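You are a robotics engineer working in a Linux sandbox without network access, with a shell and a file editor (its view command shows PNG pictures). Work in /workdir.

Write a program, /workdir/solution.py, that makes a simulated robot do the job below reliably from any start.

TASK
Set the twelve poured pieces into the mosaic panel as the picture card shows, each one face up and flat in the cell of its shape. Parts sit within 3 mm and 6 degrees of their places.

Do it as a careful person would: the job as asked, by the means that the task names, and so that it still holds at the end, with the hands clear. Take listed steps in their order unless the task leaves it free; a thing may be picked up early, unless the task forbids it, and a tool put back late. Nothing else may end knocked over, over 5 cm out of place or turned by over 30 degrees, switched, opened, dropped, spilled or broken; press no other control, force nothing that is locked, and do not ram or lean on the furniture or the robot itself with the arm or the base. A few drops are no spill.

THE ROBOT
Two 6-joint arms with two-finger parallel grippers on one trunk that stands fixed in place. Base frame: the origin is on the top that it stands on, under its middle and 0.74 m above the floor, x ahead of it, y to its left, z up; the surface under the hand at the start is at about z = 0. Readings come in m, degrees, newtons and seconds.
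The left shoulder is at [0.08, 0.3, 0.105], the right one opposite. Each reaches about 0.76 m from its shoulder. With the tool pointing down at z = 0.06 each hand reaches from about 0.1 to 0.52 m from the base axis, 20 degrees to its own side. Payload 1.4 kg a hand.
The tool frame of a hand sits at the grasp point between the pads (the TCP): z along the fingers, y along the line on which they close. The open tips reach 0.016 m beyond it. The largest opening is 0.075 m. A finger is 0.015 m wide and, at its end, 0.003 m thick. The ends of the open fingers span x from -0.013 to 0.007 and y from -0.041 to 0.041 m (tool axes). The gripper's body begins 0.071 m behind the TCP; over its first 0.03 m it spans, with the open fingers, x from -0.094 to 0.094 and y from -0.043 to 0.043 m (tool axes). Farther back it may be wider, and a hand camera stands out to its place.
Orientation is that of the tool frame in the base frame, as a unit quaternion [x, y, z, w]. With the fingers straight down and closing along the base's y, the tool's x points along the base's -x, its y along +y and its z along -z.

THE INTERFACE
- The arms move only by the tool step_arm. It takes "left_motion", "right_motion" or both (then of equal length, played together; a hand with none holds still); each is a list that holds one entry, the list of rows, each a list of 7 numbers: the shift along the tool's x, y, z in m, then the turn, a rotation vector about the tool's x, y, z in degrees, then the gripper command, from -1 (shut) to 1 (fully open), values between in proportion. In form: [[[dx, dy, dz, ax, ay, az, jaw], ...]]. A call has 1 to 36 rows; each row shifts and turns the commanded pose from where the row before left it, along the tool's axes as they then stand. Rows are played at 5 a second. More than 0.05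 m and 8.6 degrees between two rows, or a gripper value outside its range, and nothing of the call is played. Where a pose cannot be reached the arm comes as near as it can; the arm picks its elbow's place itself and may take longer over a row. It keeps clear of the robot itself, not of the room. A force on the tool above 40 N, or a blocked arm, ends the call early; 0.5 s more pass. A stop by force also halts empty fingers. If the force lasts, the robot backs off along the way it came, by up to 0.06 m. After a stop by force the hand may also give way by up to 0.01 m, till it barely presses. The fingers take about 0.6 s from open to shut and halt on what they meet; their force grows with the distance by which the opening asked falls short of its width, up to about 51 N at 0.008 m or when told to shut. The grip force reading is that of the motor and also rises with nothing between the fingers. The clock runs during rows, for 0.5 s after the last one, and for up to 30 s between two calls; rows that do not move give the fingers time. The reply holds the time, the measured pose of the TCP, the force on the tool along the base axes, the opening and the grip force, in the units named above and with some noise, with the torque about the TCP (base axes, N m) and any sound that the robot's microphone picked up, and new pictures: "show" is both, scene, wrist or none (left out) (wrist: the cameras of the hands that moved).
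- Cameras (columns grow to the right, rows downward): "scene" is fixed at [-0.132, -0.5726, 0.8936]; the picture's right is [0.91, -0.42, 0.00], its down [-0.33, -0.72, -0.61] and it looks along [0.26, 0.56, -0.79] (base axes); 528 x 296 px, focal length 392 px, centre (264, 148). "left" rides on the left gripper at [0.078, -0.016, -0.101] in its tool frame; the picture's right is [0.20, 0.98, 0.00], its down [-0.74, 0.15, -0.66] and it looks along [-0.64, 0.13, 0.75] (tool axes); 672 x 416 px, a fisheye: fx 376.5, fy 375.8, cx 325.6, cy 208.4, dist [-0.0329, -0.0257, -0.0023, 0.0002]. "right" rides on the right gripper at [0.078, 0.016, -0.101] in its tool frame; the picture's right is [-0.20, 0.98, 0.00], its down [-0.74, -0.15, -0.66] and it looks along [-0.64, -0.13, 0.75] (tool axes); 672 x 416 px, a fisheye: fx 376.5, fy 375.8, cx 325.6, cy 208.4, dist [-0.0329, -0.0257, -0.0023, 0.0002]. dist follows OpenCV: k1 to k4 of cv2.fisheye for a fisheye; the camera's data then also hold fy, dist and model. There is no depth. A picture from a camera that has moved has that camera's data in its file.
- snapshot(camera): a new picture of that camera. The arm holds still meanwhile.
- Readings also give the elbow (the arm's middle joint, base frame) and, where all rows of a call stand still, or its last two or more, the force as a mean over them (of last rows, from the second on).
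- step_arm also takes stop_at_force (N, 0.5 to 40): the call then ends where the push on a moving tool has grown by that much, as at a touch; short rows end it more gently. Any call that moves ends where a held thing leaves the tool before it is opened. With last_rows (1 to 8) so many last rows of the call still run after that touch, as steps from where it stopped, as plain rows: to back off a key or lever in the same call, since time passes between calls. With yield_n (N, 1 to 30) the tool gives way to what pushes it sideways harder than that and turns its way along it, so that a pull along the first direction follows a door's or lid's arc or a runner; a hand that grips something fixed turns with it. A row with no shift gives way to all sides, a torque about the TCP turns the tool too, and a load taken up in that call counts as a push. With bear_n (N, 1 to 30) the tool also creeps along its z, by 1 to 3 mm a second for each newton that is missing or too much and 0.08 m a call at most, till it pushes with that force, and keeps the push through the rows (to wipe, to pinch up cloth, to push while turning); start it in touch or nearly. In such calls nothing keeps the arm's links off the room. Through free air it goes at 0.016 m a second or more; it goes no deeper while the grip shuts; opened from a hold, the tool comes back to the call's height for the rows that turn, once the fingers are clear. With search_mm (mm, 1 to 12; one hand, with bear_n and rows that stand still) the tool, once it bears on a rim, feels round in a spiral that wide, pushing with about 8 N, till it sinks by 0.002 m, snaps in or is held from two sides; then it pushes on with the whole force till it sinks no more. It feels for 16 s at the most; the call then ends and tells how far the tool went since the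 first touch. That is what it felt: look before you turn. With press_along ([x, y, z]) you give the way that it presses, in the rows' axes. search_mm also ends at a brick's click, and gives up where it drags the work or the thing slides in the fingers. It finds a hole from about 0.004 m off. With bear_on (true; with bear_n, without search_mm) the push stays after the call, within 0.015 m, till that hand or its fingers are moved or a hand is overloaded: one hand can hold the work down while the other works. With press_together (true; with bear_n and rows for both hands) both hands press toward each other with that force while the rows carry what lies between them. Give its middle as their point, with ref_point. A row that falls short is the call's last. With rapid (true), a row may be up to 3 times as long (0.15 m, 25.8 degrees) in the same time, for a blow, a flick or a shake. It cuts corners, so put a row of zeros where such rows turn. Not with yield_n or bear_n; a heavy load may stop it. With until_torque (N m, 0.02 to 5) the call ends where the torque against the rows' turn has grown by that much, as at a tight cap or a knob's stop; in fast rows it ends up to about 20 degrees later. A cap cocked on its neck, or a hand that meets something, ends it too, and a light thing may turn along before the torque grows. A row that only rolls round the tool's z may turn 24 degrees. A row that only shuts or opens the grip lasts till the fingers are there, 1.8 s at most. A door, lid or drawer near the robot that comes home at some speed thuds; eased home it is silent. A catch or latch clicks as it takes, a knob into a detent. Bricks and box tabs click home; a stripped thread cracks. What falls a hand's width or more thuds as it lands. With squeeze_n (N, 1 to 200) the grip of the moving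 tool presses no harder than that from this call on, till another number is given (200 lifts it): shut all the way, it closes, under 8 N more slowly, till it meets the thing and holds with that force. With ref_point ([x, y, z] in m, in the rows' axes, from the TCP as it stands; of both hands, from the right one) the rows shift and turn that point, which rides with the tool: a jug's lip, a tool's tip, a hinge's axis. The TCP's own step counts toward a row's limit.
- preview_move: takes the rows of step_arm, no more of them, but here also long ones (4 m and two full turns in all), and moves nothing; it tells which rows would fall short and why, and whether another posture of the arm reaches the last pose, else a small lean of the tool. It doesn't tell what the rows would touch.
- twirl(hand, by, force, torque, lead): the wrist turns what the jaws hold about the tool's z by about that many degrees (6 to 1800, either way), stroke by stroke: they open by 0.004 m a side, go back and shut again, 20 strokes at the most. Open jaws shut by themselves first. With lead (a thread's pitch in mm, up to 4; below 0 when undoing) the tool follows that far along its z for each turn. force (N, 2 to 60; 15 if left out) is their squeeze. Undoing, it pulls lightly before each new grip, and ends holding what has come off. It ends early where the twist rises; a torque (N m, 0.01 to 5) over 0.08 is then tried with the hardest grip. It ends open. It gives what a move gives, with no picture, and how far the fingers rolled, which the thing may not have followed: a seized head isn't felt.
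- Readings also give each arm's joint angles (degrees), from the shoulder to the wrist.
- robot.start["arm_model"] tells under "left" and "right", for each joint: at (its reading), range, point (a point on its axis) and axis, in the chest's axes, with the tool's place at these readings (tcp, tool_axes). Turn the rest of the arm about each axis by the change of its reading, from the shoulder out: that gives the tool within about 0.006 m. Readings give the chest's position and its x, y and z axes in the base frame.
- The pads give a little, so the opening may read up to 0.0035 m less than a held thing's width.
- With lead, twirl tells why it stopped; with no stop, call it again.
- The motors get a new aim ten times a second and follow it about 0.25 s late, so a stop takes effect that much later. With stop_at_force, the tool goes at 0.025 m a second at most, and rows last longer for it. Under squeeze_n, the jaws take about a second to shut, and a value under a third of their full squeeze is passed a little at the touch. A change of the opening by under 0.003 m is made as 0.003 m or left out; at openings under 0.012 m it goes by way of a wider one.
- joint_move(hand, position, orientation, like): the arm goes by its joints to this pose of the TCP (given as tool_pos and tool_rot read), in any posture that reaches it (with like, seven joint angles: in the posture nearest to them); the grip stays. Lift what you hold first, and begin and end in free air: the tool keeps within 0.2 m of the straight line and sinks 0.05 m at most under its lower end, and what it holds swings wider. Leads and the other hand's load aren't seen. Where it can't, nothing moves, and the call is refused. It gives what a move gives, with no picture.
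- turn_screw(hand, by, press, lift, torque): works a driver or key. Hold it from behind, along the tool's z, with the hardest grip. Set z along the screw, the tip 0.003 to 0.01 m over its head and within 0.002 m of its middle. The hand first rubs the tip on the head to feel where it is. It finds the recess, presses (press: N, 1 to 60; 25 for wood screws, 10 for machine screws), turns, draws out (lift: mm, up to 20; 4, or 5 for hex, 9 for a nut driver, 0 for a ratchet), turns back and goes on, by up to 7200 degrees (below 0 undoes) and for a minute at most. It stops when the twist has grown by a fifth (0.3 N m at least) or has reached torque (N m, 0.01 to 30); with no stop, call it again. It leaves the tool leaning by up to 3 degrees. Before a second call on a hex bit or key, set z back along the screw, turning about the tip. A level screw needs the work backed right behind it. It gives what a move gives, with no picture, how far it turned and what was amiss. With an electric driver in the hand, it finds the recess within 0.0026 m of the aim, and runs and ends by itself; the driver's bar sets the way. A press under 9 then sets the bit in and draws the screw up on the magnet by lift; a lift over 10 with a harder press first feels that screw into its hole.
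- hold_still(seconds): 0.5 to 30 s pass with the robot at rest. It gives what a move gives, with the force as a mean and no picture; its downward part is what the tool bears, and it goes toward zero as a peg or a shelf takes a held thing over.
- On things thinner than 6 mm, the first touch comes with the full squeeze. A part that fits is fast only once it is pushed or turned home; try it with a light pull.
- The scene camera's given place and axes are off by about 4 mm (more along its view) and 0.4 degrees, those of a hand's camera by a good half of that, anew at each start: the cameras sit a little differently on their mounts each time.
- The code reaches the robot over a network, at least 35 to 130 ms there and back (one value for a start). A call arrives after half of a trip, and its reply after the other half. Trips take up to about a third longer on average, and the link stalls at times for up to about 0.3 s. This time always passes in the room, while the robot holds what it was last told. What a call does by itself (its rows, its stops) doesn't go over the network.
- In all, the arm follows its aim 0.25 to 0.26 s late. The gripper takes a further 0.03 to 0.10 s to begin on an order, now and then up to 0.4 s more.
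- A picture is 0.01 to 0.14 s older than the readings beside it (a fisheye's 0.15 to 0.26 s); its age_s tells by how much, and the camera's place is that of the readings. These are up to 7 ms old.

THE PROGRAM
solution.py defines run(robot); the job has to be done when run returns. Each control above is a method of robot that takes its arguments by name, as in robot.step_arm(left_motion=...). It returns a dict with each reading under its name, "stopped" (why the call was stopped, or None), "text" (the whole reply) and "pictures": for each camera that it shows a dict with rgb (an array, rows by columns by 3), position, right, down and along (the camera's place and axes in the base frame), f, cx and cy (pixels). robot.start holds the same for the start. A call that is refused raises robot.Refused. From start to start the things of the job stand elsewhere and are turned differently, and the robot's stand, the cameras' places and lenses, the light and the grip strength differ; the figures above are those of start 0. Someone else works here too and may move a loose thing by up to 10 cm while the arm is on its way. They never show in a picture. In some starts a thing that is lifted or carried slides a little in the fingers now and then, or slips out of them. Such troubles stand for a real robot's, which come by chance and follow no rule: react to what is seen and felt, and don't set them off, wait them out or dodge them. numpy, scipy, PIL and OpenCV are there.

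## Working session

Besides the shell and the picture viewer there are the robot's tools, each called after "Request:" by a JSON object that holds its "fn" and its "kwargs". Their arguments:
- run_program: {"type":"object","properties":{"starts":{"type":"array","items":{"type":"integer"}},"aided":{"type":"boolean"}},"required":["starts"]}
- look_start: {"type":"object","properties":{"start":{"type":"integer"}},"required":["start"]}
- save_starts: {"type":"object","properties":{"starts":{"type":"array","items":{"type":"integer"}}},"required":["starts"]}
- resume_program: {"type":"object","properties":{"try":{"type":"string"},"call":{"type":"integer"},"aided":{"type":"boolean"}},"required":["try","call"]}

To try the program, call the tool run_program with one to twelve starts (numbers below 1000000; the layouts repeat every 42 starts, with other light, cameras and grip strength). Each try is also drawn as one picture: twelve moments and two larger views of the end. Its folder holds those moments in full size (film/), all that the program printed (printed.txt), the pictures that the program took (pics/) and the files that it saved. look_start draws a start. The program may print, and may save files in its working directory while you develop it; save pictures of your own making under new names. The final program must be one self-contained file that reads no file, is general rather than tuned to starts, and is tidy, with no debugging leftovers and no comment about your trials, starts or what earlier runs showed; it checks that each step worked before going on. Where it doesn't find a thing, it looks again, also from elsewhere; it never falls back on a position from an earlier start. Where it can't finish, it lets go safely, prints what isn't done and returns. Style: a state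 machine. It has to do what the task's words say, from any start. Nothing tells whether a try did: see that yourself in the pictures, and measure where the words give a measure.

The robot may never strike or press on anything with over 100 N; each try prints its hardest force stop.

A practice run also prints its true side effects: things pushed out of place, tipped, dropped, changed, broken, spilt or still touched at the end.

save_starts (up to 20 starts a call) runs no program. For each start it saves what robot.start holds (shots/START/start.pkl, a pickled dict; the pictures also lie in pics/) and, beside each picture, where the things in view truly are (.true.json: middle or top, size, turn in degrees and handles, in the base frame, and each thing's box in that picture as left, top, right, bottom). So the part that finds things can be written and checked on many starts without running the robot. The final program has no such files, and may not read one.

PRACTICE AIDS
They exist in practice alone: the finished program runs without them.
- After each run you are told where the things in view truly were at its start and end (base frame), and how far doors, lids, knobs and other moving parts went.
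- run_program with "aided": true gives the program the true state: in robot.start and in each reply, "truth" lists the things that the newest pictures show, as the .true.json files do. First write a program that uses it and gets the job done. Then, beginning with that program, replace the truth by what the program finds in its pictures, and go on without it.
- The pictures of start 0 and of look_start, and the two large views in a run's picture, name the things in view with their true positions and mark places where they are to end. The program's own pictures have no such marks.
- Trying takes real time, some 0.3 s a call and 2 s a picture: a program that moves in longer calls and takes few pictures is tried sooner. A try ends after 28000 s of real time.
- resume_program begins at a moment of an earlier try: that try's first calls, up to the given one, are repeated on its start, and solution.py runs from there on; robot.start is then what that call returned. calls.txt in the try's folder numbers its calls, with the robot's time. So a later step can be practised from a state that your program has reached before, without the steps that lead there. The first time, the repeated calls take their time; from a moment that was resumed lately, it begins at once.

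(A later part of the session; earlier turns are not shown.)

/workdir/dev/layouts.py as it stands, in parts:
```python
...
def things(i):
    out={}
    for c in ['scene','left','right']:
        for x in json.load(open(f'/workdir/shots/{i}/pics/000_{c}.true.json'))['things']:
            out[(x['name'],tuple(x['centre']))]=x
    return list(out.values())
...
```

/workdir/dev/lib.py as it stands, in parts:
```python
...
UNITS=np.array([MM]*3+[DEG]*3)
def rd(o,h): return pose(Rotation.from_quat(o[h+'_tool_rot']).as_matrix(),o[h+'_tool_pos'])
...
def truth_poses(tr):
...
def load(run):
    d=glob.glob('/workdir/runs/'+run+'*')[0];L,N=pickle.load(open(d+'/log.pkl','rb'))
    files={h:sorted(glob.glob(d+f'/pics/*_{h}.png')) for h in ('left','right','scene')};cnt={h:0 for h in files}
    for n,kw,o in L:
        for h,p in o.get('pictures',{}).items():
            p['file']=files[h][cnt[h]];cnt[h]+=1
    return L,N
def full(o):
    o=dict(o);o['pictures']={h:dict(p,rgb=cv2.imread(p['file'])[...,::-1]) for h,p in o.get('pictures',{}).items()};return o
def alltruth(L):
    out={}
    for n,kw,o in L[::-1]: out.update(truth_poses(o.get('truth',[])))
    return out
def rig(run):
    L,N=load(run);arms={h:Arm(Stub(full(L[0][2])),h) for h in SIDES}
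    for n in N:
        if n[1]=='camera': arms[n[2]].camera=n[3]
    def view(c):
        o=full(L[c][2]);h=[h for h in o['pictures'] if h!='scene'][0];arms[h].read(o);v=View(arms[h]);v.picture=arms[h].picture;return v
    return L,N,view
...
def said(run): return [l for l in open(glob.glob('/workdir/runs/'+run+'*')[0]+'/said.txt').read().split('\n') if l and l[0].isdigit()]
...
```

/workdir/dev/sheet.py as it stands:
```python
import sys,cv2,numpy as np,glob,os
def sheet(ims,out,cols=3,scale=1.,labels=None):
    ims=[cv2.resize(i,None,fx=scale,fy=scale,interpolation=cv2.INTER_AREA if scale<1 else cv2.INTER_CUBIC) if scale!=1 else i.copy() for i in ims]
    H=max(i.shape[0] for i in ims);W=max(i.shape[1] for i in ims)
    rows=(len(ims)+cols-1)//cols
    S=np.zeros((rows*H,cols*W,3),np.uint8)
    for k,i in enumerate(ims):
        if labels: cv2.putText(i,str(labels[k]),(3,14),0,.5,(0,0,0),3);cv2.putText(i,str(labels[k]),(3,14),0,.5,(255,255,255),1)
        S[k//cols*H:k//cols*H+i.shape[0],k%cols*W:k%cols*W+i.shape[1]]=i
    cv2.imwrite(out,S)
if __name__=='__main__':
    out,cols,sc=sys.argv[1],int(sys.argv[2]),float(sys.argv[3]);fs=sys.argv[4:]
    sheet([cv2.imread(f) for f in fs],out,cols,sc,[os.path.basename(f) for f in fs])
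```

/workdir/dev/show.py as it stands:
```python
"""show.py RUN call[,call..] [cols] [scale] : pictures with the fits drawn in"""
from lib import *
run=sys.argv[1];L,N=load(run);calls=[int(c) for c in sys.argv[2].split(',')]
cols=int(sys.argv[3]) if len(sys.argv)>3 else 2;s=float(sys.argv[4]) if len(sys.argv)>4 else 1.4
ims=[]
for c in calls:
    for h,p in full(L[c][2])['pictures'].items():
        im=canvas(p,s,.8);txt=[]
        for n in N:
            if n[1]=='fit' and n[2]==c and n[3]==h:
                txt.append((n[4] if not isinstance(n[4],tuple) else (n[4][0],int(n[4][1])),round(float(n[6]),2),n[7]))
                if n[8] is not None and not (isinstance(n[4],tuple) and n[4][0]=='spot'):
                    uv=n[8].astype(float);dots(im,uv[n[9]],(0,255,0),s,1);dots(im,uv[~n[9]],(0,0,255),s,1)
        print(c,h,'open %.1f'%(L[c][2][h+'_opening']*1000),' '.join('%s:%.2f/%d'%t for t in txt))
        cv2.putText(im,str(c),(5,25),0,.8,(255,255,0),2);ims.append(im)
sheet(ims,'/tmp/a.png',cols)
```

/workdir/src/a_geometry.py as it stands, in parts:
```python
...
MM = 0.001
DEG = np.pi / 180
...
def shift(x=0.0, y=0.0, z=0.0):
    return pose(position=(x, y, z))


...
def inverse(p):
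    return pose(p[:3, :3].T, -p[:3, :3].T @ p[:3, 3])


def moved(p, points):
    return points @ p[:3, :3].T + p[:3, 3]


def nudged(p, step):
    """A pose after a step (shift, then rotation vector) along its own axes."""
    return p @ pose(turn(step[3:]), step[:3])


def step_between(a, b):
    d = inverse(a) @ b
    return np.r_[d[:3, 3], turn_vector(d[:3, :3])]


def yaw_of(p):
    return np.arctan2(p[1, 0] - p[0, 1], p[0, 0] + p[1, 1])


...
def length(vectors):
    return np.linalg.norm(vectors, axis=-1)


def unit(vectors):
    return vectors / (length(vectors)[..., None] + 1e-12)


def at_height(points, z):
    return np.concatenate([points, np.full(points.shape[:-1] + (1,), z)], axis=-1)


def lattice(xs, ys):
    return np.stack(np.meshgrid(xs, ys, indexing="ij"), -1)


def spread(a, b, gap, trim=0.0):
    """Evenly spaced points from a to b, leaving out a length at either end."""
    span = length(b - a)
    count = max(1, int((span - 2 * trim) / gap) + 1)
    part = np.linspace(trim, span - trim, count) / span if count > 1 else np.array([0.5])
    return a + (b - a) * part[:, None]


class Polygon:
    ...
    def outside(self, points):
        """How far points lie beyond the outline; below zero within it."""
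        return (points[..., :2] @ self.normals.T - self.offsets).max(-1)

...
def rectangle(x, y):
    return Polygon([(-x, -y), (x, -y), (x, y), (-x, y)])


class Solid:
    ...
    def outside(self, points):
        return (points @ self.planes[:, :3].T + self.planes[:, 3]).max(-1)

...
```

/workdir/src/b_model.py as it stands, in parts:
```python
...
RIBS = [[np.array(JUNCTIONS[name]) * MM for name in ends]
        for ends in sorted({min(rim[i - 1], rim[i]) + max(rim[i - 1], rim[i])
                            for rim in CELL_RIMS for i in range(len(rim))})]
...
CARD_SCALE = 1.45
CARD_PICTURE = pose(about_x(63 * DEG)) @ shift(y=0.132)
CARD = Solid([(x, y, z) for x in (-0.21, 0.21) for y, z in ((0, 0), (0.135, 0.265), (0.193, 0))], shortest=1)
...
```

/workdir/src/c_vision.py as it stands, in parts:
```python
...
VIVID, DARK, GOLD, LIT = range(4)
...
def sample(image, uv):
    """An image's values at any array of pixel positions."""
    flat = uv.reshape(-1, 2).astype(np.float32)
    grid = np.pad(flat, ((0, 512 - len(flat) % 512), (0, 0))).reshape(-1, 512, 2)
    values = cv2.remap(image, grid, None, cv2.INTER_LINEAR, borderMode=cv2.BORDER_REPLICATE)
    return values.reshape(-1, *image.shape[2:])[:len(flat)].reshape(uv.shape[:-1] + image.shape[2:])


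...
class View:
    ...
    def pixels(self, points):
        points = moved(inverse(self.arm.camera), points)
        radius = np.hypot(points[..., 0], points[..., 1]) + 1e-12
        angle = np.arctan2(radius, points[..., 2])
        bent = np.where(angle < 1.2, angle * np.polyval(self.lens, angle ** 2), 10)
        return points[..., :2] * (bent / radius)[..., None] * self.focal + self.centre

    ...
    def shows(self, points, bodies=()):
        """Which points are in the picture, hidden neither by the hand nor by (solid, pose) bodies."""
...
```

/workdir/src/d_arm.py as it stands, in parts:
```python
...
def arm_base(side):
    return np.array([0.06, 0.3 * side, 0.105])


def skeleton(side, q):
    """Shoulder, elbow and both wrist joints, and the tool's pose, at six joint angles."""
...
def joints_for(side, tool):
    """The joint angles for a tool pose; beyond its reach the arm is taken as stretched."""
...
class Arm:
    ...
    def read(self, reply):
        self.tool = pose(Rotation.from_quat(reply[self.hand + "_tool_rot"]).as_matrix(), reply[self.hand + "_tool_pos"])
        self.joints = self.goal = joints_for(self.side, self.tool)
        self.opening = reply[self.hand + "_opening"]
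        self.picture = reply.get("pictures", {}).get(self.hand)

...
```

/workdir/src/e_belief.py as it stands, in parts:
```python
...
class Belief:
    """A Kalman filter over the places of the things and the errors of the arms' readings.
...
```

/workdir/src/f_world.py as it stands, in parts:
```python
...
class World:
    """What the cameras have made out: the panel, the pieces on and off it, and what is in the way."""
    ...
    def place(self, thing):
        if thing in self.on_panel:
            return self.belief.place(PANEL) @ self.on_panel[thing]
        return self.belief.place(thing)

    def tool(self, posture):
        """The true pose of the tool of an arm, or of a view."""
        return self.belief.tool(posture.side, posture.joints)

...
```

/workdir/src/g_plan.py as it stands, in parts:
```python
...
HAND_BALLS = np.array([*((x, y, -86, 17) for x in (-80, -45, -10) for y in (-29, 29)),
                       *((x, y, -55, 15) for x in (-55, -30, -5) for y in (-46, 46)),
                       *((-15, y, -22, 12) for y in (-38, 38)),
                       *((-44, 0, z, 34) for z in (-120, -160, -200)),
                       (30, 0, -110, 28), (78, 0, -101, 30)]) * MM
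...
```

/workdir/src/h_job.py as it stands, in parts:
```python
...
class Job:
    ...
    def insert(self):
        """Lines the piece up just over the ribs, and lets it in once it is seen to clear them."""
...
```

View /tmp/a.png

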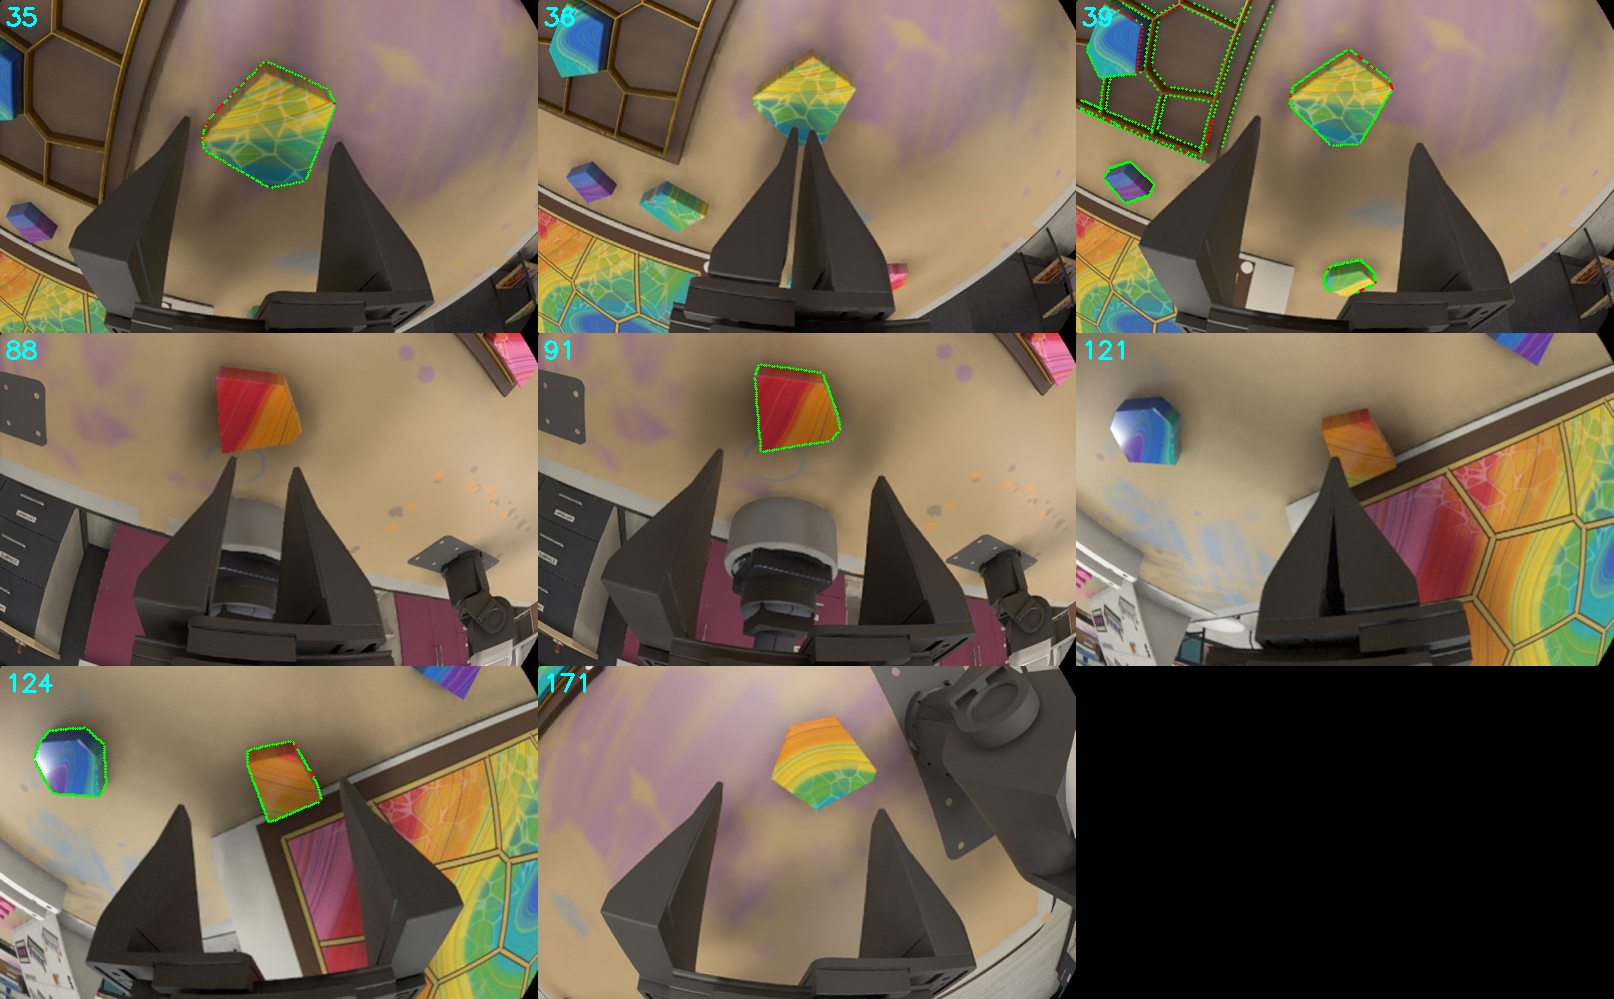

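```bash
cd /workdir; cat > /tmp/t.py <<'E'
import sys;sys.path.insert(0,'/workdir/dev')
from lib import *
L,N=load('013_start3')
for n in N:
    if n[1]=='preview' and n[0]>160: print(n[0],n[2][:330])
print(L[171][2]['text'][:700]);print(np.array(L[171][1]['left_motion'][0]).round(3)[-8:])
for n in N:
    if n[1]=='move' and n[0]==171: print(np.array(n[3:6])/DEG)
L,N=load('013_start4')
print(L[11][2]['text'][:900])
for n in N:
    if n[1]=='move' and n[0]>=9: print(n[0],n[2],np.array(n[3:7])/DEG)
print([(k,np.array(v[0]).round(3)) for k,v in L[11][1].items() if 'motion' in k])
E
python /tmp/t.py
```

```text
162 left hand would fall short: row 10, 11, 12, 13 (row 10: the arm would meet the robot's body; short by 0.046 m and 0.0 degrees; another posture of the arm reaches the last pose)
163 left hand would fall short: row 10, 11, 12 (row 10: the arm would meet the robot's body; short by 0.006 m and 0.0 degrees; another posture of the arm reaches the last pose)
164 left hand would fall short: row 10, 11, 12, 13, 14 (row 10: the arm would meet the robot's body; short by 0.044 m and 1.0 degrees; another posture of the arm reaches the last pose)
165 left hand would fall short: row 9, 10, 11, 12, 13, 14, 15 (row 9: the arm would meet the robot's body; short by 0.006 m and 2.0 degrees; another posture of the arm reaches the last pose)
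166 left hand would fall short: row 10, 11, 12, 13, 14, 15 (row 10: the arm would meet the robot's body; short by 0.007 m and 3.0 degrees; another posture of the arm reaches the last pose)
167 left hand would fall short: row 15 (row 15: the arm would meet the robot's body; short by 0.019 m and 0.0 degrees; another posture of the arm reaches the last pose)
168 left hand would fall short: row 10, 11, 12 (row 10: the arm would meet the robot's body; short by 0.008 m and 0.0 degrees; another posture of the arm reaches the last pose)
169 left hand would fall short: row 8, 9, 10, 11, 12, 13, 14, 17, 18, 19, 20, 21, 22, 23, 24, 25, 26, 27 (row 8: the arm would meet the robot's body; short by 0.006 m and 2.0 degrees; another posture of the arm reaches the last pose)
170 every row is in reach
time_s: 396.9
left_tool_pos: [0.1768, 0.2915, 0.068]
left_tool_rot: [-0.432, 0.883, -0.095, -0.157]
left_ft_force: [0.3, -0.5, 0.3]
left_torque: [-0.02, -0.02, 0.03]
left_opening: 0.0751
left_grip_force: 0.1
left_joint angles: [-23.0, -9.6, 0.0, 133.7, 73.7, 78.3, 27.3]
left_elbow: [0.038, 0.2899, 0.365]
right_tool_pos: [0.2256, -0.417, 0.1677]
right_tool_rot: [0.302, 0.953, -0.002, 0.002]
right_ft_force: [0.5, -0.2, -0.8]
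right_torque: [0.03, -0.01, 0.03]
right_opening: 0.0437
right_grip_force: 0.0
right_joint angles: [-35.2, -5.1, 0.0, 99.7, 85.1, 90.1, 0.0]
right_elbow: [0.057, -0.298, 0.3679]
left joints allow a turn about the tool's z of: [40.0, -50.0]
chest position: [-0.0001, -0.0001,
[[ 0.01  0.01  0.    0.84  2.31 -3.44  1.  ]
 [ 0.01  0.01  0.    0.84  2.31 -3.44  1.  ]
 [ 0.01  0.01  0.    1.14  2.3  -3.44  1.  ]
 [ 0.01  0.01  0.    1.14  2.3  -3.44  1.  ]
 [ 0.01  0.01  0.    1.43  2.29 -3.43  1.  ]
 [ 0.01  0.01  0.    1.43  2.29 -3.43  1.  ]
 [ 0.    0.    0.    0.    0.    0.    1.  ]
 [ 0.    0.    0.    0.    0.    0.    1.  ]]
[[ 32.03  16.87  97.43  49.    97.6   29.63]
 [-29.03 -12.02 138.08  76.17  76.61  26.61]
 [-28.62 -13.01 137.58  77.36  75.94  26.75]]
time_s: 27.8
left_tool_pos: [0.225, 0.4159, 0.1647]
left_tool_rot: [-0.301, 0.953, 0.001, -0.002]
left_ft_force: [0.3, 0.4, 0.3]
left_torque: [0.0, -0.02, -0.01]
left_opening: 0.0749
left_grip_force: 0.0
left_joint angles: [-34.9, -5.0, 0.0, 100.4, 84.8, 90.2, 0.1]
left_elbow: [0.058, 0.298, 0.3679]
right_tool_pos: [0.2783, -0.3715, 0.1982]
right_tool_rot: [0.652, 0.739, 0.169, -0.004]
right_ft_force: [-0.3, -0.9, 1.2]
right_torque: [-0.01, 0.01, 0.0]
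right_opening: 0.0
right_grip_force: 41.1
right_joint angles: [-39.5, -4.8, 0.0, 96.8, 87.7, 70.5, 43.4]
right_elbow: [0.0591, -0.2991, 0.3681]
right hand out of reach, approached as far as the arm can: row 13 (row 13: joint 4 at its end (1 is at the shoulder); short by 0.003 m and 2.0 degrees)
right joints allow a turn about the tool's z of: [20.0, -160.0]
chest position: [0.0001, -0.0, 0.1049]
chest axes: [[1.0, 0.0, 0.0], [0.0, 1.0, 0.0]
9 right [[ 35.3   -4.95  99.88  85.05  50.26  90.13]
 [ -5.    -5.   100.    85.    50.    90.  ]
 [ -5.09  -5.25 100.1   85.19  49.83  90.08]
 [  0.06  -0.22   0.05   0.22  -0.04   0.14]]
10 right [[ -5.29  -4.92 100.34  85.    50.2   90.07]
 [-45.    -5.   100.    85.    50.    90.  ]
 [-44.91  -5.32  99.72  85.22  49.74  90.06]
 [  0.24  -0.27  -0.16   0.22  -0.16   0.09]]
11 right [[-44.71  -4.93 100.14  84.74  50.    89.87]
 [-35.    -5.   100.    85.    90.     0.  ]
 [-34.79  -5.64  99.98  85.1   90.14  -0.1 ]
 [  0.06  -0.31  -0.24   0.37  -0.16   0.17]]
12 right [[-39.55  -4.75  96.86  87.71  70.53  43.32]
 [-39.55  -4.75  96.86  87.71  70.53  43.32]
 [-39.55  -4.75  96.86  87.71  70.53  43.32]
 [  0.06  -0.31  -0.24   0.37  -0.16   0.17]]
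14 right [[-39.41  -4.83  96.84  87.76  70.53  43.47]
 [-39.41  -4.83  96.84  87.76  70.53  43.47]
 [-39.49  -5.07  96.62  88.08  70.37  43.49]
 [  0.06  -0.31  -0.24   0.37  -0.16   0.17]]
[('right_motion', array([[-0.  , -0.  ,  0.  ,  0.69, -1.82, -4.22, -1.  ],
       [-0.  , -0.01,  0.  ,  0.69, -1.82, -4.22, -1.  ],
       [-0.  , -0.  ,  0.  ,  0.57, -1.59, -4.07, -1.  ],
       [-0.  , -0.  ,  0.  ,  0.57, -1.59, -4.07, -1.  ],
       [-0.  , -0.  ,  0.  ,  0.74, -1.51, -4.09, -1.  ],
       [-0.  , -0.01,  0.  ,  0.74, -1.51, -4.09, -1.  ],
       [-0.  , -0.01,  0.  ,  0.91, -1.41, -4.1 , -1.  ],
       [-0.  , -0.01,  0.  ,  0.91, -1.41, -4.1 , -1.  ],
       [-0.  , -0.01,  0.  ,  1.06, -1.3 , -4.12, -1.  ],
       [-0.  , -0.01,  0.  ,  1.06, -1.3 , -4.12, -1.  ],
       [-0.  , -0.01,  0.  ,  1.19, -1.18, -4.13, -1.  ],
       [-0.  , -0.01,  0.  ,  1.19, -1.18, -4.13, -1.  ],
       [-0.  , -0.01,  0.  ,  1.31, -1.04, -4.14, -1.  ],
       [-0.  , -0.01,  0.  ,  1.31, -1.04, -4.14, -1.  ],
       [-0.  , -0.01,  0.  ,  1.39, -0.92, -4.16, -1.  ],
       [-0.  , -0.01,  0.  ,  1.39, -0.92, -4.16, -1.  ],
       [-0.  , -0.01,  0.  ,  1.5 , -0.73, -4.16, -1.  ],
       [-0.  , -0.01,  0.  ,  1.5 , -0.73, -4.16, -1.  ],
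       [-0.  , -0.01,  0.  ,  1.58, -0.52, -4.15, -1.  ],
       [-0.  , -0.01,  0.  ,  1.58, -0.52, -4.15, -1.  ],
       [-0.  , -0.01,  0.  ,  1.64, -0.29, -4.15, -1.  ],
       [-0.  , -0.01,  0.  ,  1.64, -0.29, -4.15, -1.  ],
       [-0.  , -0.01,  0.  ,  1.66, -0.09, -4.15, -1.  ],
       [-0.  , -0.01,  0.  ,  1.66, -0.09, -4.15, -1.  ],
       [ 0.  ,  0.  ,  0.  ,  0.  ,  0.  ,  0.  , -1.  ],
       [ 0.  ,  0.  ,  0.  ,  0.  ,  0.  ,  0.  , -1.  ]]))]
```

```bash
cd /workdir/dev; cat layouts.py | head -20; cat > /tmp/t.py <<'E'
import sys;sys.path.insert(0,'/workdir/dev')
from lib import *
import layouts
for i in range(42):
    T=truth_poses(layouts.things(i));out=[]
    for k in range(12):
        if k in T:
            d=[length(T[k][:2,3]-arm_base(s)[:2]) for s in (1,-1)]
            if min(d)<0.16 or min(d)>0.55: out.append('%d(%.3f,%.3f) d=%.3f/%.3f'%(k,*T[k][:2,3],min(d),max(d)))
    print(i,sum(k in T for k in range(12)),out)
E
python /tmp/t.py; grep -n "blocked" ../runs/013_start3/said.txt
```

```text
import json,pickle,cv2,numpy as np
SZ=[(46, 48), (56, 56), (60, 40), (53, 56), (51, 58), (52, 55), (59, 52), (49, 56), (38, 45), (54, 48), (57, 55), (57, 41)]
def things(i):
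    out={}
    for c in ['scene','left','right']:
        for x in json.load(open(f'/workdir/shots/{i}/pics/000_{c}.true.json'))['things']:
            out[(x['name'],tuple(x['centre']))]=x
    return list(out.values())
if __name__=='__main__':
    tiles=[]
    S=300
    for i in range(42):
        im=np.full((260,400,3),255,np.uint8)
        def px(p): return (int(200-p[1]*S),int(235-p[0]*S))
        s=pickle.load(open(f'/workdir/shots/{i}/start.pkl','rb'))
        for y in (.3,-.3):
            cv2.circle(im,px((.06,y)),int(.05*S),(0,0,0),1)
            cv2.circle(im,px((.06,y)),int(.5*S),(200,200,200),1)
        cv2.circle(im,px((0,0)),int(.04*S),(0,0,0),1)
        for h in ('left','right'): cv2.drawMarker(im,px(s[h+'_tool_pos']),(255,0,0),0,8)
0 12 ['5(0.057,0.152) d=0.148/0.452', '7(0.191,0.214) d=0.157/0.531', '9(0.133,-0.212) d=0.114/0.518']
1 12 ['3(0.098,0.146) d=0.158/0.448']
2 12 []
3 12 ['6(0.153,0.281) d=0.095/0.589']
4 11 ['4(0.119,-0.179) d=0.134/0.483']
5 12 []
6 12 ['9(0.182,-0.243) d=0.134/0.557']
7 12 ['7(0.169,0.365) d=0.127/0.674']
8 11 []
9 12 ['8(0.626,-0.335) d=0.567/0.851', '9(0.154,-0.189) d=0.146/0.498']
10 12 []
11 11 []
12 12 ['10(0.154,0.307) d=0.095/0.614']
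13 12 []
14 12 ['3(0.609,0.419) d=0.562/0.905', '6(0.161,0.241) d=0.118/0.550']
15 12 ['5(0.143,0.224) d=0.113/0.531']
16 12 ['7(0.147,0.429) d=0.156/0.734']
17 12 []
18 12 ['11(0.184,-0.204) d=0.157/0.519']
19 12 ['0(0.160,-0.186) d=0.152/0.496', '2(0.630,-0.363) d=0.573/0.874']
20 12 ['4(0.596,-0.122) d=0.564/0.682', '7(0.190,0.268) d=0.134/0.583']
21 12 []
22 12 ['5(0.154,0.183) d=0.150/0.492', '10(0.199,0.340) d=0.145/0.655']
23 10 ['1(0.160,0.352) d=0.113/0.660']
24 12 ['5(0.131,0.167) d=0.151/0.473', '6(0.179,0.335) d=0.124/0.646']
25 12 ['4(0.191,-0.272) d=0.134/0.587', '6(0.160,0.181) d=0.156/0.491']
26 11 []
27 10 []
28 12 ['5(0.166,0.389) d=0.138/0.697', '7(0.163,0.181) d=0.158/0.491']
29 12 ['7(0.160,0.316) d=0.101/0.624']
30 12 ['5(0.135,0.218) d=0.111/0.523']
31 12 ['3(0.120,0.429) d=0.142/0.731', '10(0.157,0.327) d=0.101/0.635']
32 12 ['4(0.135,-0.202) d=0.123/0.508']
33 11 ['4(0.073,-0.142) d=0.159/0.442']
34 12 ['4(0.184,-0.395) d=0.157/0.706', '5(0.118,0.184) d=0.130/0.487']
35 12 ['0(0.211,-0.324) d=0.153/0.642']
36 12 ['7(0.206,0.280) d=0.147/0.598', '9(0.181,-0.291) d=0.121/0.603']
37 12 ['6(0.596,0.619) d=0.624/1.064', '9(0.203,0.355) d=0.153/0.671', '10(0.072,0.459) d=0.160/0.759', '11(0.621,0.055) d=0.612/0.664']
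38 11 []
39 12 ['1(0.592,0.133) d=0.557/0.685', '3(0.099,0.165) d=0.140/0.467']
40 11 []
41 12 ['10(0.140,0.175) d=0.149/0.482']
198:171   interrupted: stopped in row 14 (left hand): the arm was blocked (arm near the robot's body); the commanded pose is now the measured one
```

```bash
cd /workdir/dev; cat > moved.py <<'E'
"""moved.py RUNGLOB : things that jumped while not held, and slips"""
from lib import *
for d in sorted(glob.glob('/workdir/runs/'+sys.argv[1]+'*')):
    if not os.path.exists(d+'/log.pkl') or not os.path.exists(d+'/said.txt'): continue
    run=os.path.basename(d);L=pickle.load(open(d+'/log.pkl','rb'))[0];S=said(run) if glob.glob('/workdir/runs/'+run+'*')[0]==d else [l for l in open(d+'/said.txt').read().split('\n') if l and l[0].isdigit()]
    grips={}
    for l in S:
        w=l.split()
        if w[1] in('grip','drag'): grips.setdefault(int(w[2]),int(w[0]))
    last={};out=[]
    for c,(n,kw,o) in enumerate(L):
        for k,p in truth_poses(o.get('truth',[])).items():
            if k in last and c<=grips.get(k,1e9) and length((p-last[k][1])[:2,3])>0.003: out.append('%s %d-%d by %.0f'%(k,last[k][0],c,1000*length((p-last[k][1])[:2,3])))
            last[k]=(c,p)
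    print(run,len(L),out,[l[:60] for l in S if 'interrupted' in l or 'slid' in l][:6])
E
python moved.py 0
```

```text
011_start0 171 [] ['123   interrupted: the arm is far from its goal']
011_start15 196 [] ['183   interrupted: stopped in row 6 (left hand): the held th']
011_start2 163 [] []
011_start37 117 [] []
012_start0 197 [] []
012_start15 197 [] []
013_start1 149 ['3 62-63 by 69'] []
013_start3 177 [] ['36   interrupted: stopped in row 9 (left hand): the held thi', '88   interrupted: stopped in row 8 (left hand): the held thi', '121   interrupted: stopped in row 9 (right hand): the held t', '171   interrupted: stopped in row 14 (left hand): the arm wa']
013_start4 15 [] ['11   interrupted: out of reach']
013_start5 159 ['card 137-152 by 19'] ['145   slid 0.89 -> 0.89 [ 0. -0. -0.  0.  0. -0.]']
013_start6 161 [] []
013_start8 174 [] []
013_start9 164 [] []
```

```bash
cd /workdir/dev; awk '$1>=132 && $1<=156' ../runs/013_start5/said.txt | cut -c1-130; awk '$1>=176 && $1<=192' ../runs/011_start15/said.txt | cut -c1-130; python show.py 013_start5 137,139,141,143,145,152 3 0.8; cat > /tmp/t.py <<'E'
import sys;sys.path.insert(0,'/workdir/dev')
from lib import *
L,N=load('013_start5')
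for c in range(130,len(L)):
    for t in L[c][2].get('truth',[]):
        if 'card' in t['name']: print(c,t['centre'],t['yaw'])
E
python /tmp/t.py
```

```text
132 insert 1
133   near [-0.51  0.49 19.61  0.08  0.03  0.06] 0.7 19.7
134   near [-1.02 -1.2  10.12 -0.09  0.1  -0.01] 1.3 10.2
135   near [-0.18 -0.05  9.63 -0.    0.06  0.09] 0.2 9.7
135 inspect 1
136 choose 1
136   plan 7 1 cost 7.3 [0.42 0.36]
137 reach 7
138 grip 7
139   error [-2.62  0.21 -0.67  0.35 -0.2  -0.28] sunk -2.0
140   error [-0.35  0.19 -0.93 -0.2   0.05  0.09] sunk -1.0
141   error [-0.92  0.02 -0.64 -0.15 -0.12 -0.01] sunk -1.0
142   error [-1.15 -0.21 -0.47 -0.07 -0.2  -0.07] sunk -1.0
143   error [ 1.28 -0.69  0.86  0.17  0.16  0.14] sunk 1.4
144   held [-0.11  0.59  2.18  0.17 -0.12 -0.34]
144 lay_down 7
145   slid 0.89 -> 0.89 [ 0. -0. -0.  0.  0. -0.]
147 choose 7
147   plan 7 1 cost 0.9 None
148 reach 7
149 grip 7
150   error [ 1.26 -0.84  0.59 -0.4  -0.11 -0.12] sunk 0.6
151   held [ 0.   -1.18  1.66  0.14  0.46 -0.25]
151 carry 7
152 insert 7
153   near [ 1.47 -0.06 20.21  0.09 -0.32  0.11] 1.5 20.4
154   near [ 0.11  0.04 10.55  0.14  0.15  0.08] 0.1 10.7
154 inspect 7
155 choose 7
155 check 7
176   near [ 0.87 -0.2  10.74  0.75  0.6   0.53]
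177   in [-0.1   2.05  6.96 -2.27  0.83  0.96] 2.4 8.1
178   near [ 0.09 -0.62  9.57 -4.22 -3.03 -2.58]
179   in [-1.3   2.72  7.55 -2.53  0.13  2.35] 4.0 8.7
180   near [-0.53  1.95 10.97  1.37  0.27  0.47]
181 put_back 7
181 lay_down 7
183   interrupted: stopped in row 6 (left hand): the held thing left the tool; the commanded pose is now the measured one
183 recover 7
183   lost 7 [0.31 0.2  0.01]
186 choose 7
186   plan 7 1 cost 5.5 None
187 reach 7
188 grip 7
189   error [ 0.23  0.53 -1.24  0.02  0.07 -0.19] sunk -1.2
190   error [ 0.21  0.16 -0.49  0.02 -0.2   0.09] sunk -0.4
191   held [-0.5  -0.35  0.33 -0.55  1.34 -0.5 ]
191 carry 7
192 insert 7
139 left open 64.6 7:0.99/128
141 left open 64.6 7:0.99/128
143 left open 64.6 7:0.99/128
145 left open 47.7 held:0.67/95 held:0.69/95
152 left open 47.4 held:0.94/94 12:0.81/730
132 [0.638, -0.004, 0.133] -91.0
133 [0.638, -0.004, 0.133] -91.0
134 [0.638, -0.004, 0.133] -91.0
135 [0.638, -0.004, 0.133] -91.0
136 [0.638, -0.004, 0.133] -91.0
137 [0.638, -0.004, 0.133] -91.0
152 [0.65, 0.011, 0.133] -95.0
153 [0.65, 0.011, 0.133] -95.0
154 [0.65, 0.011, 0.133] -95.0
155 [0.65, 0.011, 0.133] -95.0
```

View /tmp/a.png

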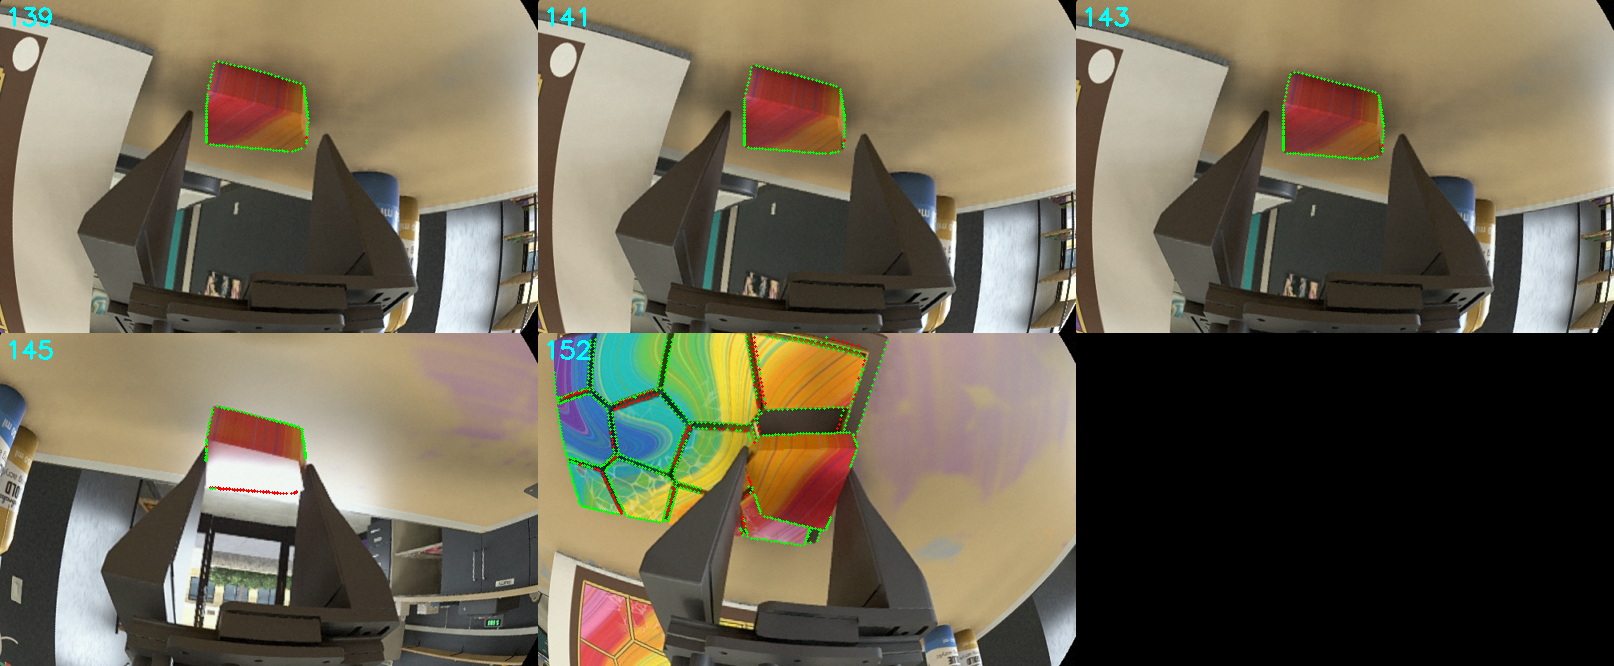

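```bash
cd /workdir/dev; cat > /tmp/t.py <<'E'
import sys;sys.path.insert(0,'/workdir/dev')
from lib import *
L,N=load('013_start5')
ob=[n for n in N if n[1]=='obstacles'][0];print(ob[2][:2,3],yaw_of(ob[2])/DEG,ob[3])
T=alltruth(L);c=T['card']@shift(y=-0.0965);print(c[:2,3],yaw_of(c)/DEG,T[12][:2,3])
W=[n for n in N if n[1]=='world' and n[0]<=147][-1]
w=World();w.belief.mean=W[2];w.belief.last=W[4];w.card=c
for k in range(136,153):
    n,kw,o=L[k]
    if n!='step_arm' or 'left_motion' not in kw: continue
    prev=[l for l in L[:k] if 'left_tool_pos' in l[2]][-1][2];t=rd(prev,'left');out=[]
    for r in kw['left_motion'][0]:
        t=nudged(t,np.r_[r[:3],np.array(r[3:6])*DEG]);q=joints_for(1,t);tool=w.belief.tool(1,q);(_,elbow,bend,wrist),_=skeleton(1,q+W[2][:6])
        cen=np.concatenate([moved(tool,HAND_BALLS[:,:3]),[elbow,(elbow+bend)/2,bend,wrist]]);rad=np.r_[HAND_BALLS[:,3],[.04]*4]
        g=CARD.outside(moved(inverse(c),cen))-rad;out.append((g.min(),g.argmin()))
    print(k,np.array(o['left_tool_pos']),o['left_ft_force'],'%.0f %d'%(min(out)[0]*1000,min(out)[1]),[t['name'][:12] for t in o.get('truth',[]) if 'piece' not in t['name']])
E
python /tmp/t.py; python show.py 013_start5 144,147,149,150,151,155 3 0.8
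```

```text
[ 0.56 -0.01] -92.29183118052327 [array([0.7 , 0.49]), array([0.67, 0.42])]
[ 0.54 -0.  ] -91.0 [0.33 0.04]
136 [0.38 0.01 0.07] [-0.5, 0.7, -0.8] 120 7 ['mosaic panel', 'grooved mold', 'grooved mold', 'picture card']
138 [0.59 0.29 0.07] [0.8, -0.6, 0.7] -11 12 ['mosaic panel', 'paint bottle', 'grooved mold', 'paint bottle']
139 [0.59 0.28 0.02] [0.8, -0.3, 0.7] 12 10 ['mosaic panel', 'paint bottle', 'grooved mold', 'paint bottle']
140 [0.59 0.28 0.02] [-0.1, -0.9, 0.2] 10 10 ['mosaic panel', 'paint bottle', 'grooved mold', 'paint bottle']
141 [0.59 0.28 0.02] [-0.5, -0.5, -0.3] 11 10 ['mosaic panel', 'paint bottle', 'grooved mold', 'paint bottle']
142 [0.59 0.28 0.02] [0.0, 0.4, 0.0] 11 10 ['mosaic panel', 'paint bottle', 'grooved mold', 'paint bottle']
143 [0.59 0.28 0.02] [0.9, 0.1, 0.5] 11 10 ['mosaic panel', 'paint bottle', 'grooved mold', 'grooved mold']
144 [0.59 0.28 0.06] [0.7, 0.0, -1.2] 11 10 ['mosaic panel', 'paint bottle', 'grooved mold', 'paint bottle']
145 [0.41 0.36 0.07] [1.4, -0.6, -1.2] 16 10 ['mosaic panel', 'grooved mold', 'grooved mold', 'paint bottle']
146 [0.41 0.36 0.03] [-0.6, -1.3, 0.4] 110 10 ['mosaic panel', 'grooved mold', 'grooved mold', 'paint bottle']
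147 [0.41 0.36 0.07] [-0.3, -0.6, -0.6] 110 10 ['mosaic panel', 'grooved mold', 'grooved mold', 'paint bottle']
149 [0.4  0.37 0.07] [-0.3, -0.6, 0.6] 113 7 ['mosaic panel', 'grooved mold', 'grooved mold', 'paint bottle']
150 [0.4  0.37 0.02] [0.0, 0.2, 0.0] 95 7 ['mosaic panel', 'grooved mold', 'grooved mold', 'paint bottle']
151 [0.4  0.37 0.07] [-0.5, 0.1, -0.1] 97 7 ['mosaic panel', 'grooved mold', 'grooved mold', 'paint bottle']
152 [0.32 0.11 0.07] [-0.2, 1.0, -0.5] 113 7 ['mosaic panel', 'grooved mold', 'grooved mold', 'picture card']
144 left open 47.7 held:1.00/95
147 left open 54.7 ('spot', 7):0.96/117 7:0.96/117
149 left open 65.6 ('spot', 7):1.00/130 7:1.00/130
150 left open 65.6 7:1.00/130
151 left open 47.4 held:1.00/94
155 left open 53.4 12:0.84/782 ('seat', 7):1.00/70
```

View /tmp/a.png

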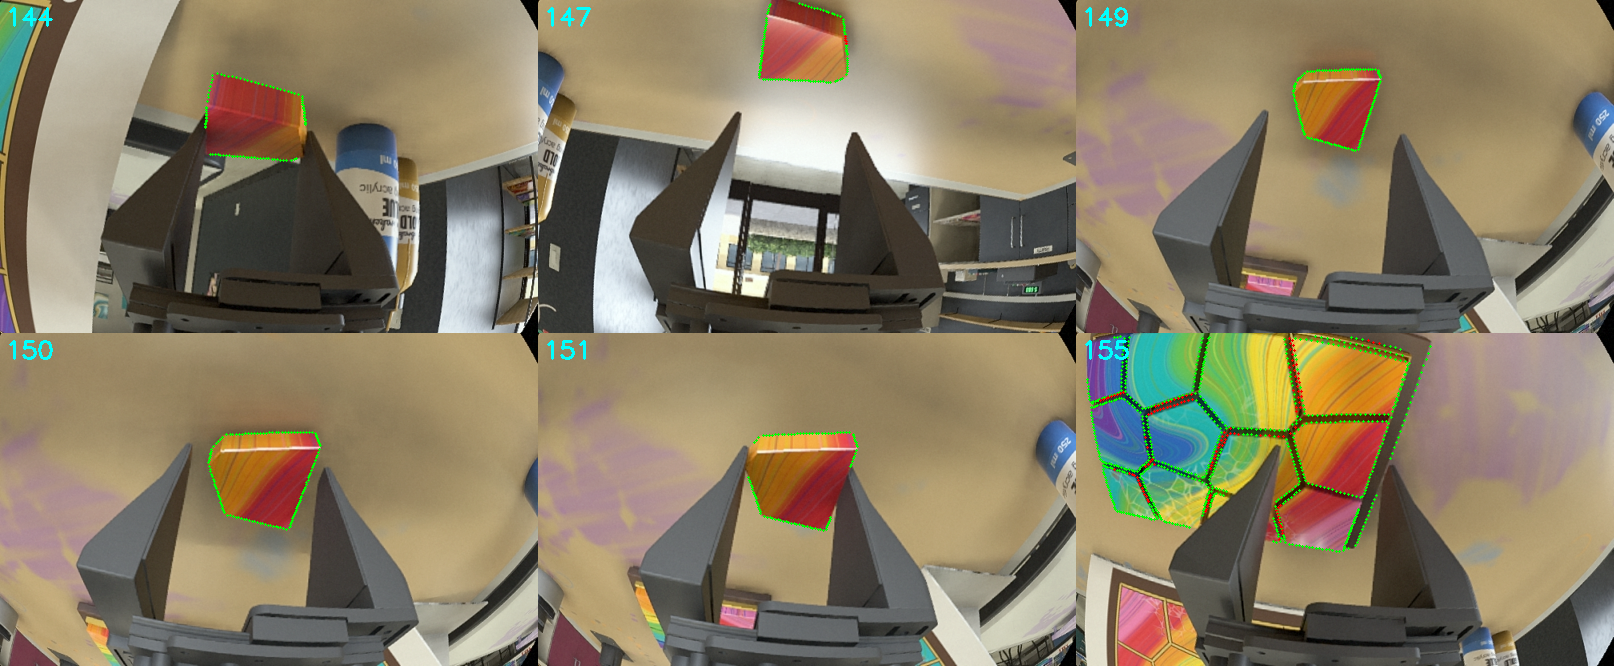

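```bash
cd /workdir/dev; cat > /tmp/t.py <<'E'
import sys;sys.path.insert(0,'/workdir/dev')
from lib import *
for run in ['011_start0','011_start15','011_start2','011_start37','013_start1','013_start3','013_start5','013_start6','013_start8','013_start9']:
    L,N=pickle.load(open('/workdir/runs/'+run+'/log.pkl','rb'))
    ob=[n for n in N if n[1]=='obstacles'][0];T=alltruth(L);c=T['card']@shift(y=-0.0965)
    W=[n for n in N if n[1]=='world'][0];b=Belief();b.mean=W[2]
    bt={tuple(t['centre'][:2]) for n,kw,o in L[:18] for t in o.get('truth',[]) if 'bottle' in t['name']}
    print(run,c[:2,3],(step_between(c,ob[2])/UNITS)[[0,1,5]],'panel',(step_between(T[12],b.place(12))/UNITS)[[0,1,5]],[n[2] for n in N if n[1]=='card'][0].round(0),[ [int(min([length(np.array(t)-f) for f in ob[3]]+[1])*1000)] for t in bt],len(ob[3]))
print([t for n,kw,o in L[:1] for t in o.get('truth',[]) if 'piece' not in t['name']])
E
python /tmp/t.py; python show.py 013_start5 4,6,7,9,11,13,14,15,17 3 0.8 >/dev/null
```

```text
Traceback (most recent call last):
  File "/tmp/t.py", line 6, in <module>
    W=[n for n in N if n[1]=='world'][0];b=Belief();b.mean=W[2]
      ~~~~~~~~~~~~~~~~~~~~~~~~~~~~~~~^^^
IndexError: list index out of range
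```

View /tmp/a.png

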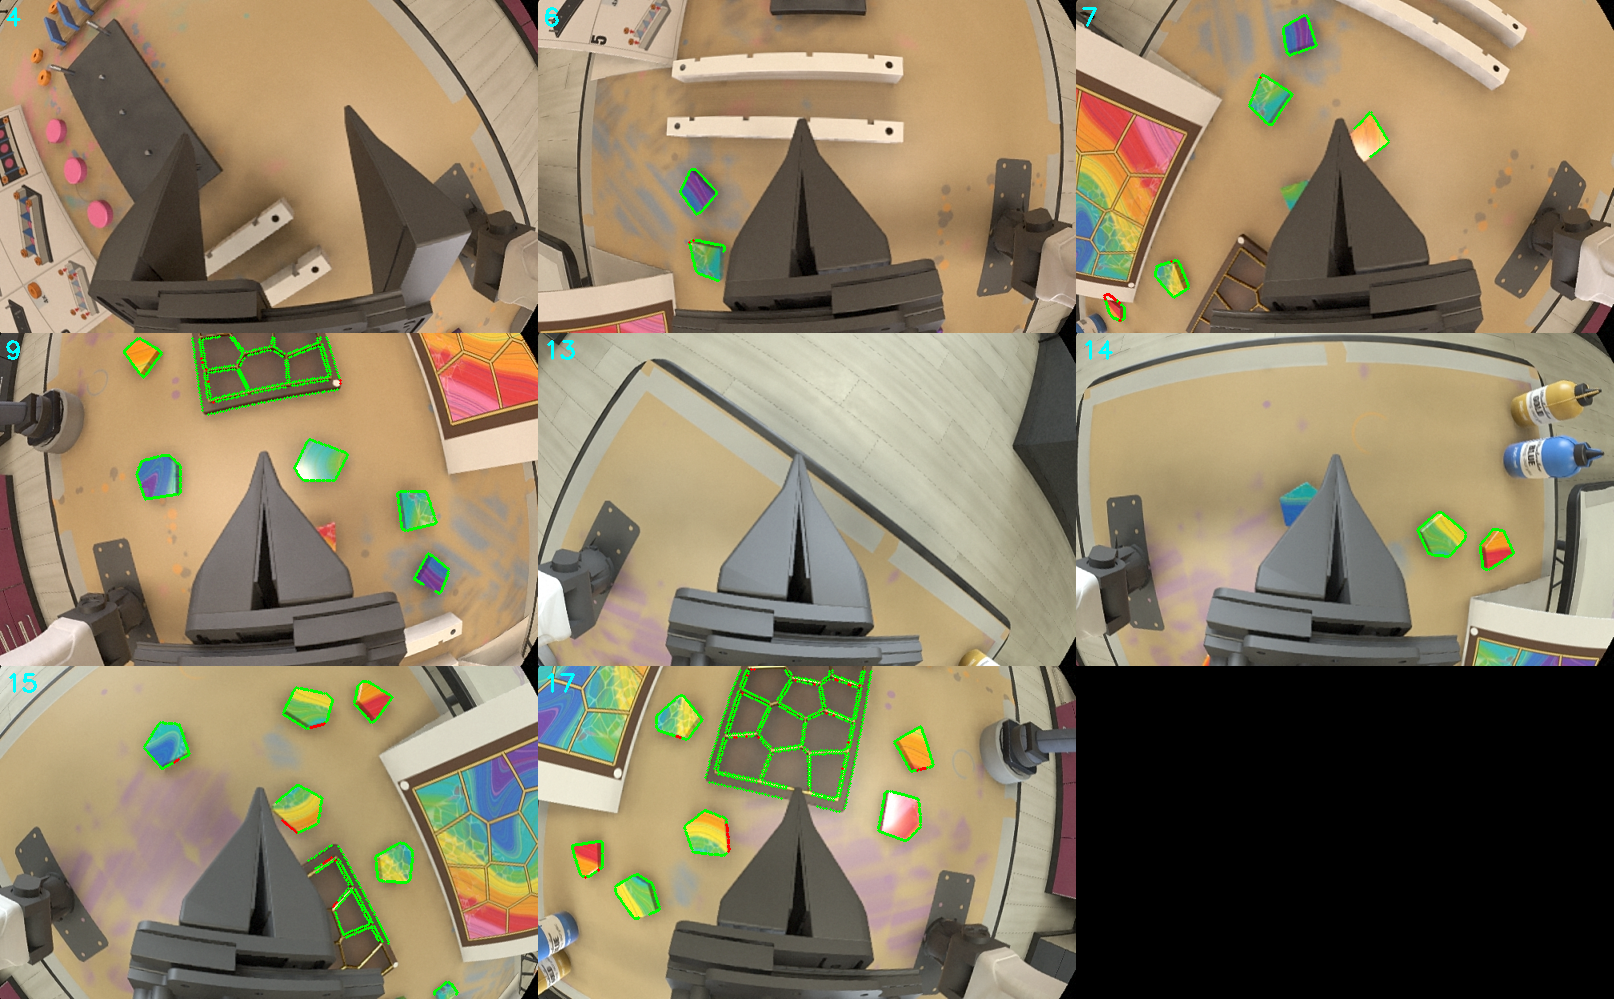

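```bash
cd /workdir/dev; sed -i "s/\['011_start0','011_start15','011_start2','011_start37',/[/" /tmp/t.py; python /tmp/t.py
```

```text
013_start1 [ 0.54 -0.08] [ 2.   17.   -1.15] panel [-7.56 -1.1  -0.22] 68.0 [[25], [20]] 2
013_start3 [0.55 0.03] [ 7.5  10.   -1.15] panel [ 2.98 -1.32 -0.6 ] 63.0 [[21]] 2
013_start5 [ 0.54 -0.  ] [ 2.36 18.53 -1.29] panel [ -0.33 -10.19  -0.29] 76.0 [[29]] 2
013_start6 [0.55 0.03] [ 7.    7.   -2.29] panel [ 4.11 -0.49 -1.26] 63.0 [[12]] 2
013_start8 [ 0.5  -0.08] [-13.15  14.49   3.15] panel [-1.21  7.18  2.59] 69.0 [[28], [20]] 2
013_start9 [ 0.51 -0.06] [-11.    11.5    1.15] panel [ 0.18 10.22  0.87] 75.0 [[28], [20]] 2
[{'name': 'mosaic panel', 'centre': [0.359, -0.017, 0.011], 'size': [0.224, 0.174, 0.021], 'yaw': -2.0, 'tilt': 0, 'foot_top_z': [0.0, 0.021]}, {'name': 'paint bottle', 'centre': [0.64, 0.31, 0.093], 'size': [0.054, 0.054, 0.186], 'yaw': -100.0, 'tilt': 0, 'foot_top_z': [0.0, 0.186]}, {'name': 'grooved mold wall', 'centre': [0.38, -0.52, 0.02], 'size': [0.28, 0.022, 0.04], 'yaw': -180.0, 'tilt': 0, 'foot_top_z': [0.0, 0.04]}, {'name': 'paint bottle', 'centre': [0.67, 0.39, 0.093], 'size': [0.054, 0.054, 0.186], 'yaw': -80.0, 'tilt': 0, 'foot_top_z': [0.0, 0.186]}]
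```

```bash
cd /workdir/dev; cat > /tmp/t.py <<'E'
import sys;sys.path.insert(0,'/workdir/dev')
from lib import *
ims=[]
LINES=np.array([(at_height(p,0),at_height(s*unit(b-a),0)) for a,b in RIBS for s in (1,-1) for p in spread(a,b,3*MM,4*MM)+s*unit(b-a)[::-1]*(1,-1)*0.9*MM])
for run in ['013_start1','013_start3','013_start5','013_start6','013_start8','013_start9']:
    L,N,view=rig(run);T=alltruth(L);c=T['card']@shift(y=-0.0965);res=[]
    for n in N:
        if n[1]=='fit' and n[4]==12 and n[6]>0.8 and n[7]>300:
            v=view(n[2]);to_tool=n[5]@inverse(T[12]);g=to_tool@c@CARD_PICTURE
            def outline(f):
                e=LINES*np.array([CARD_SCALE,1])[:,None];sh=v.shows(moved(f,e[:,0]));return e[sh],np.full(sh.sum(),GOLD)
            k=len(outline(g)[0])
            if k>400: res.append((k,n[2],g,to_tool))
    for k,call,g,to_tool in sorted(res,key=lambda r:-r[0])[:1]:
        v=view(call);P=lattice(np.arange(-.26,.26,.001),np.arange(.19,-.17,-.001)).transpose(1,0,2)
        im=sample(np.ascontiguousarray(v.picture['rgb'][...,::-1]),v.pixels(moved(g,at_height(P,0))))
        for p in LINES[:,0]*CARD_SCALE: cv2.circle(im,(int((p[0]+.26)*1000),int((.19-p[1])*1000)),0,(0,0,255))
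        cv2.rectangle(im,(50,int(190-165)),(470,190+132),(0,255,0));ims.append(im);print(run,call,k)
sheet(ims,'/tmp/a.png',3)
E
python /tmp/t.py
```

```text
013_start3 142 417
```

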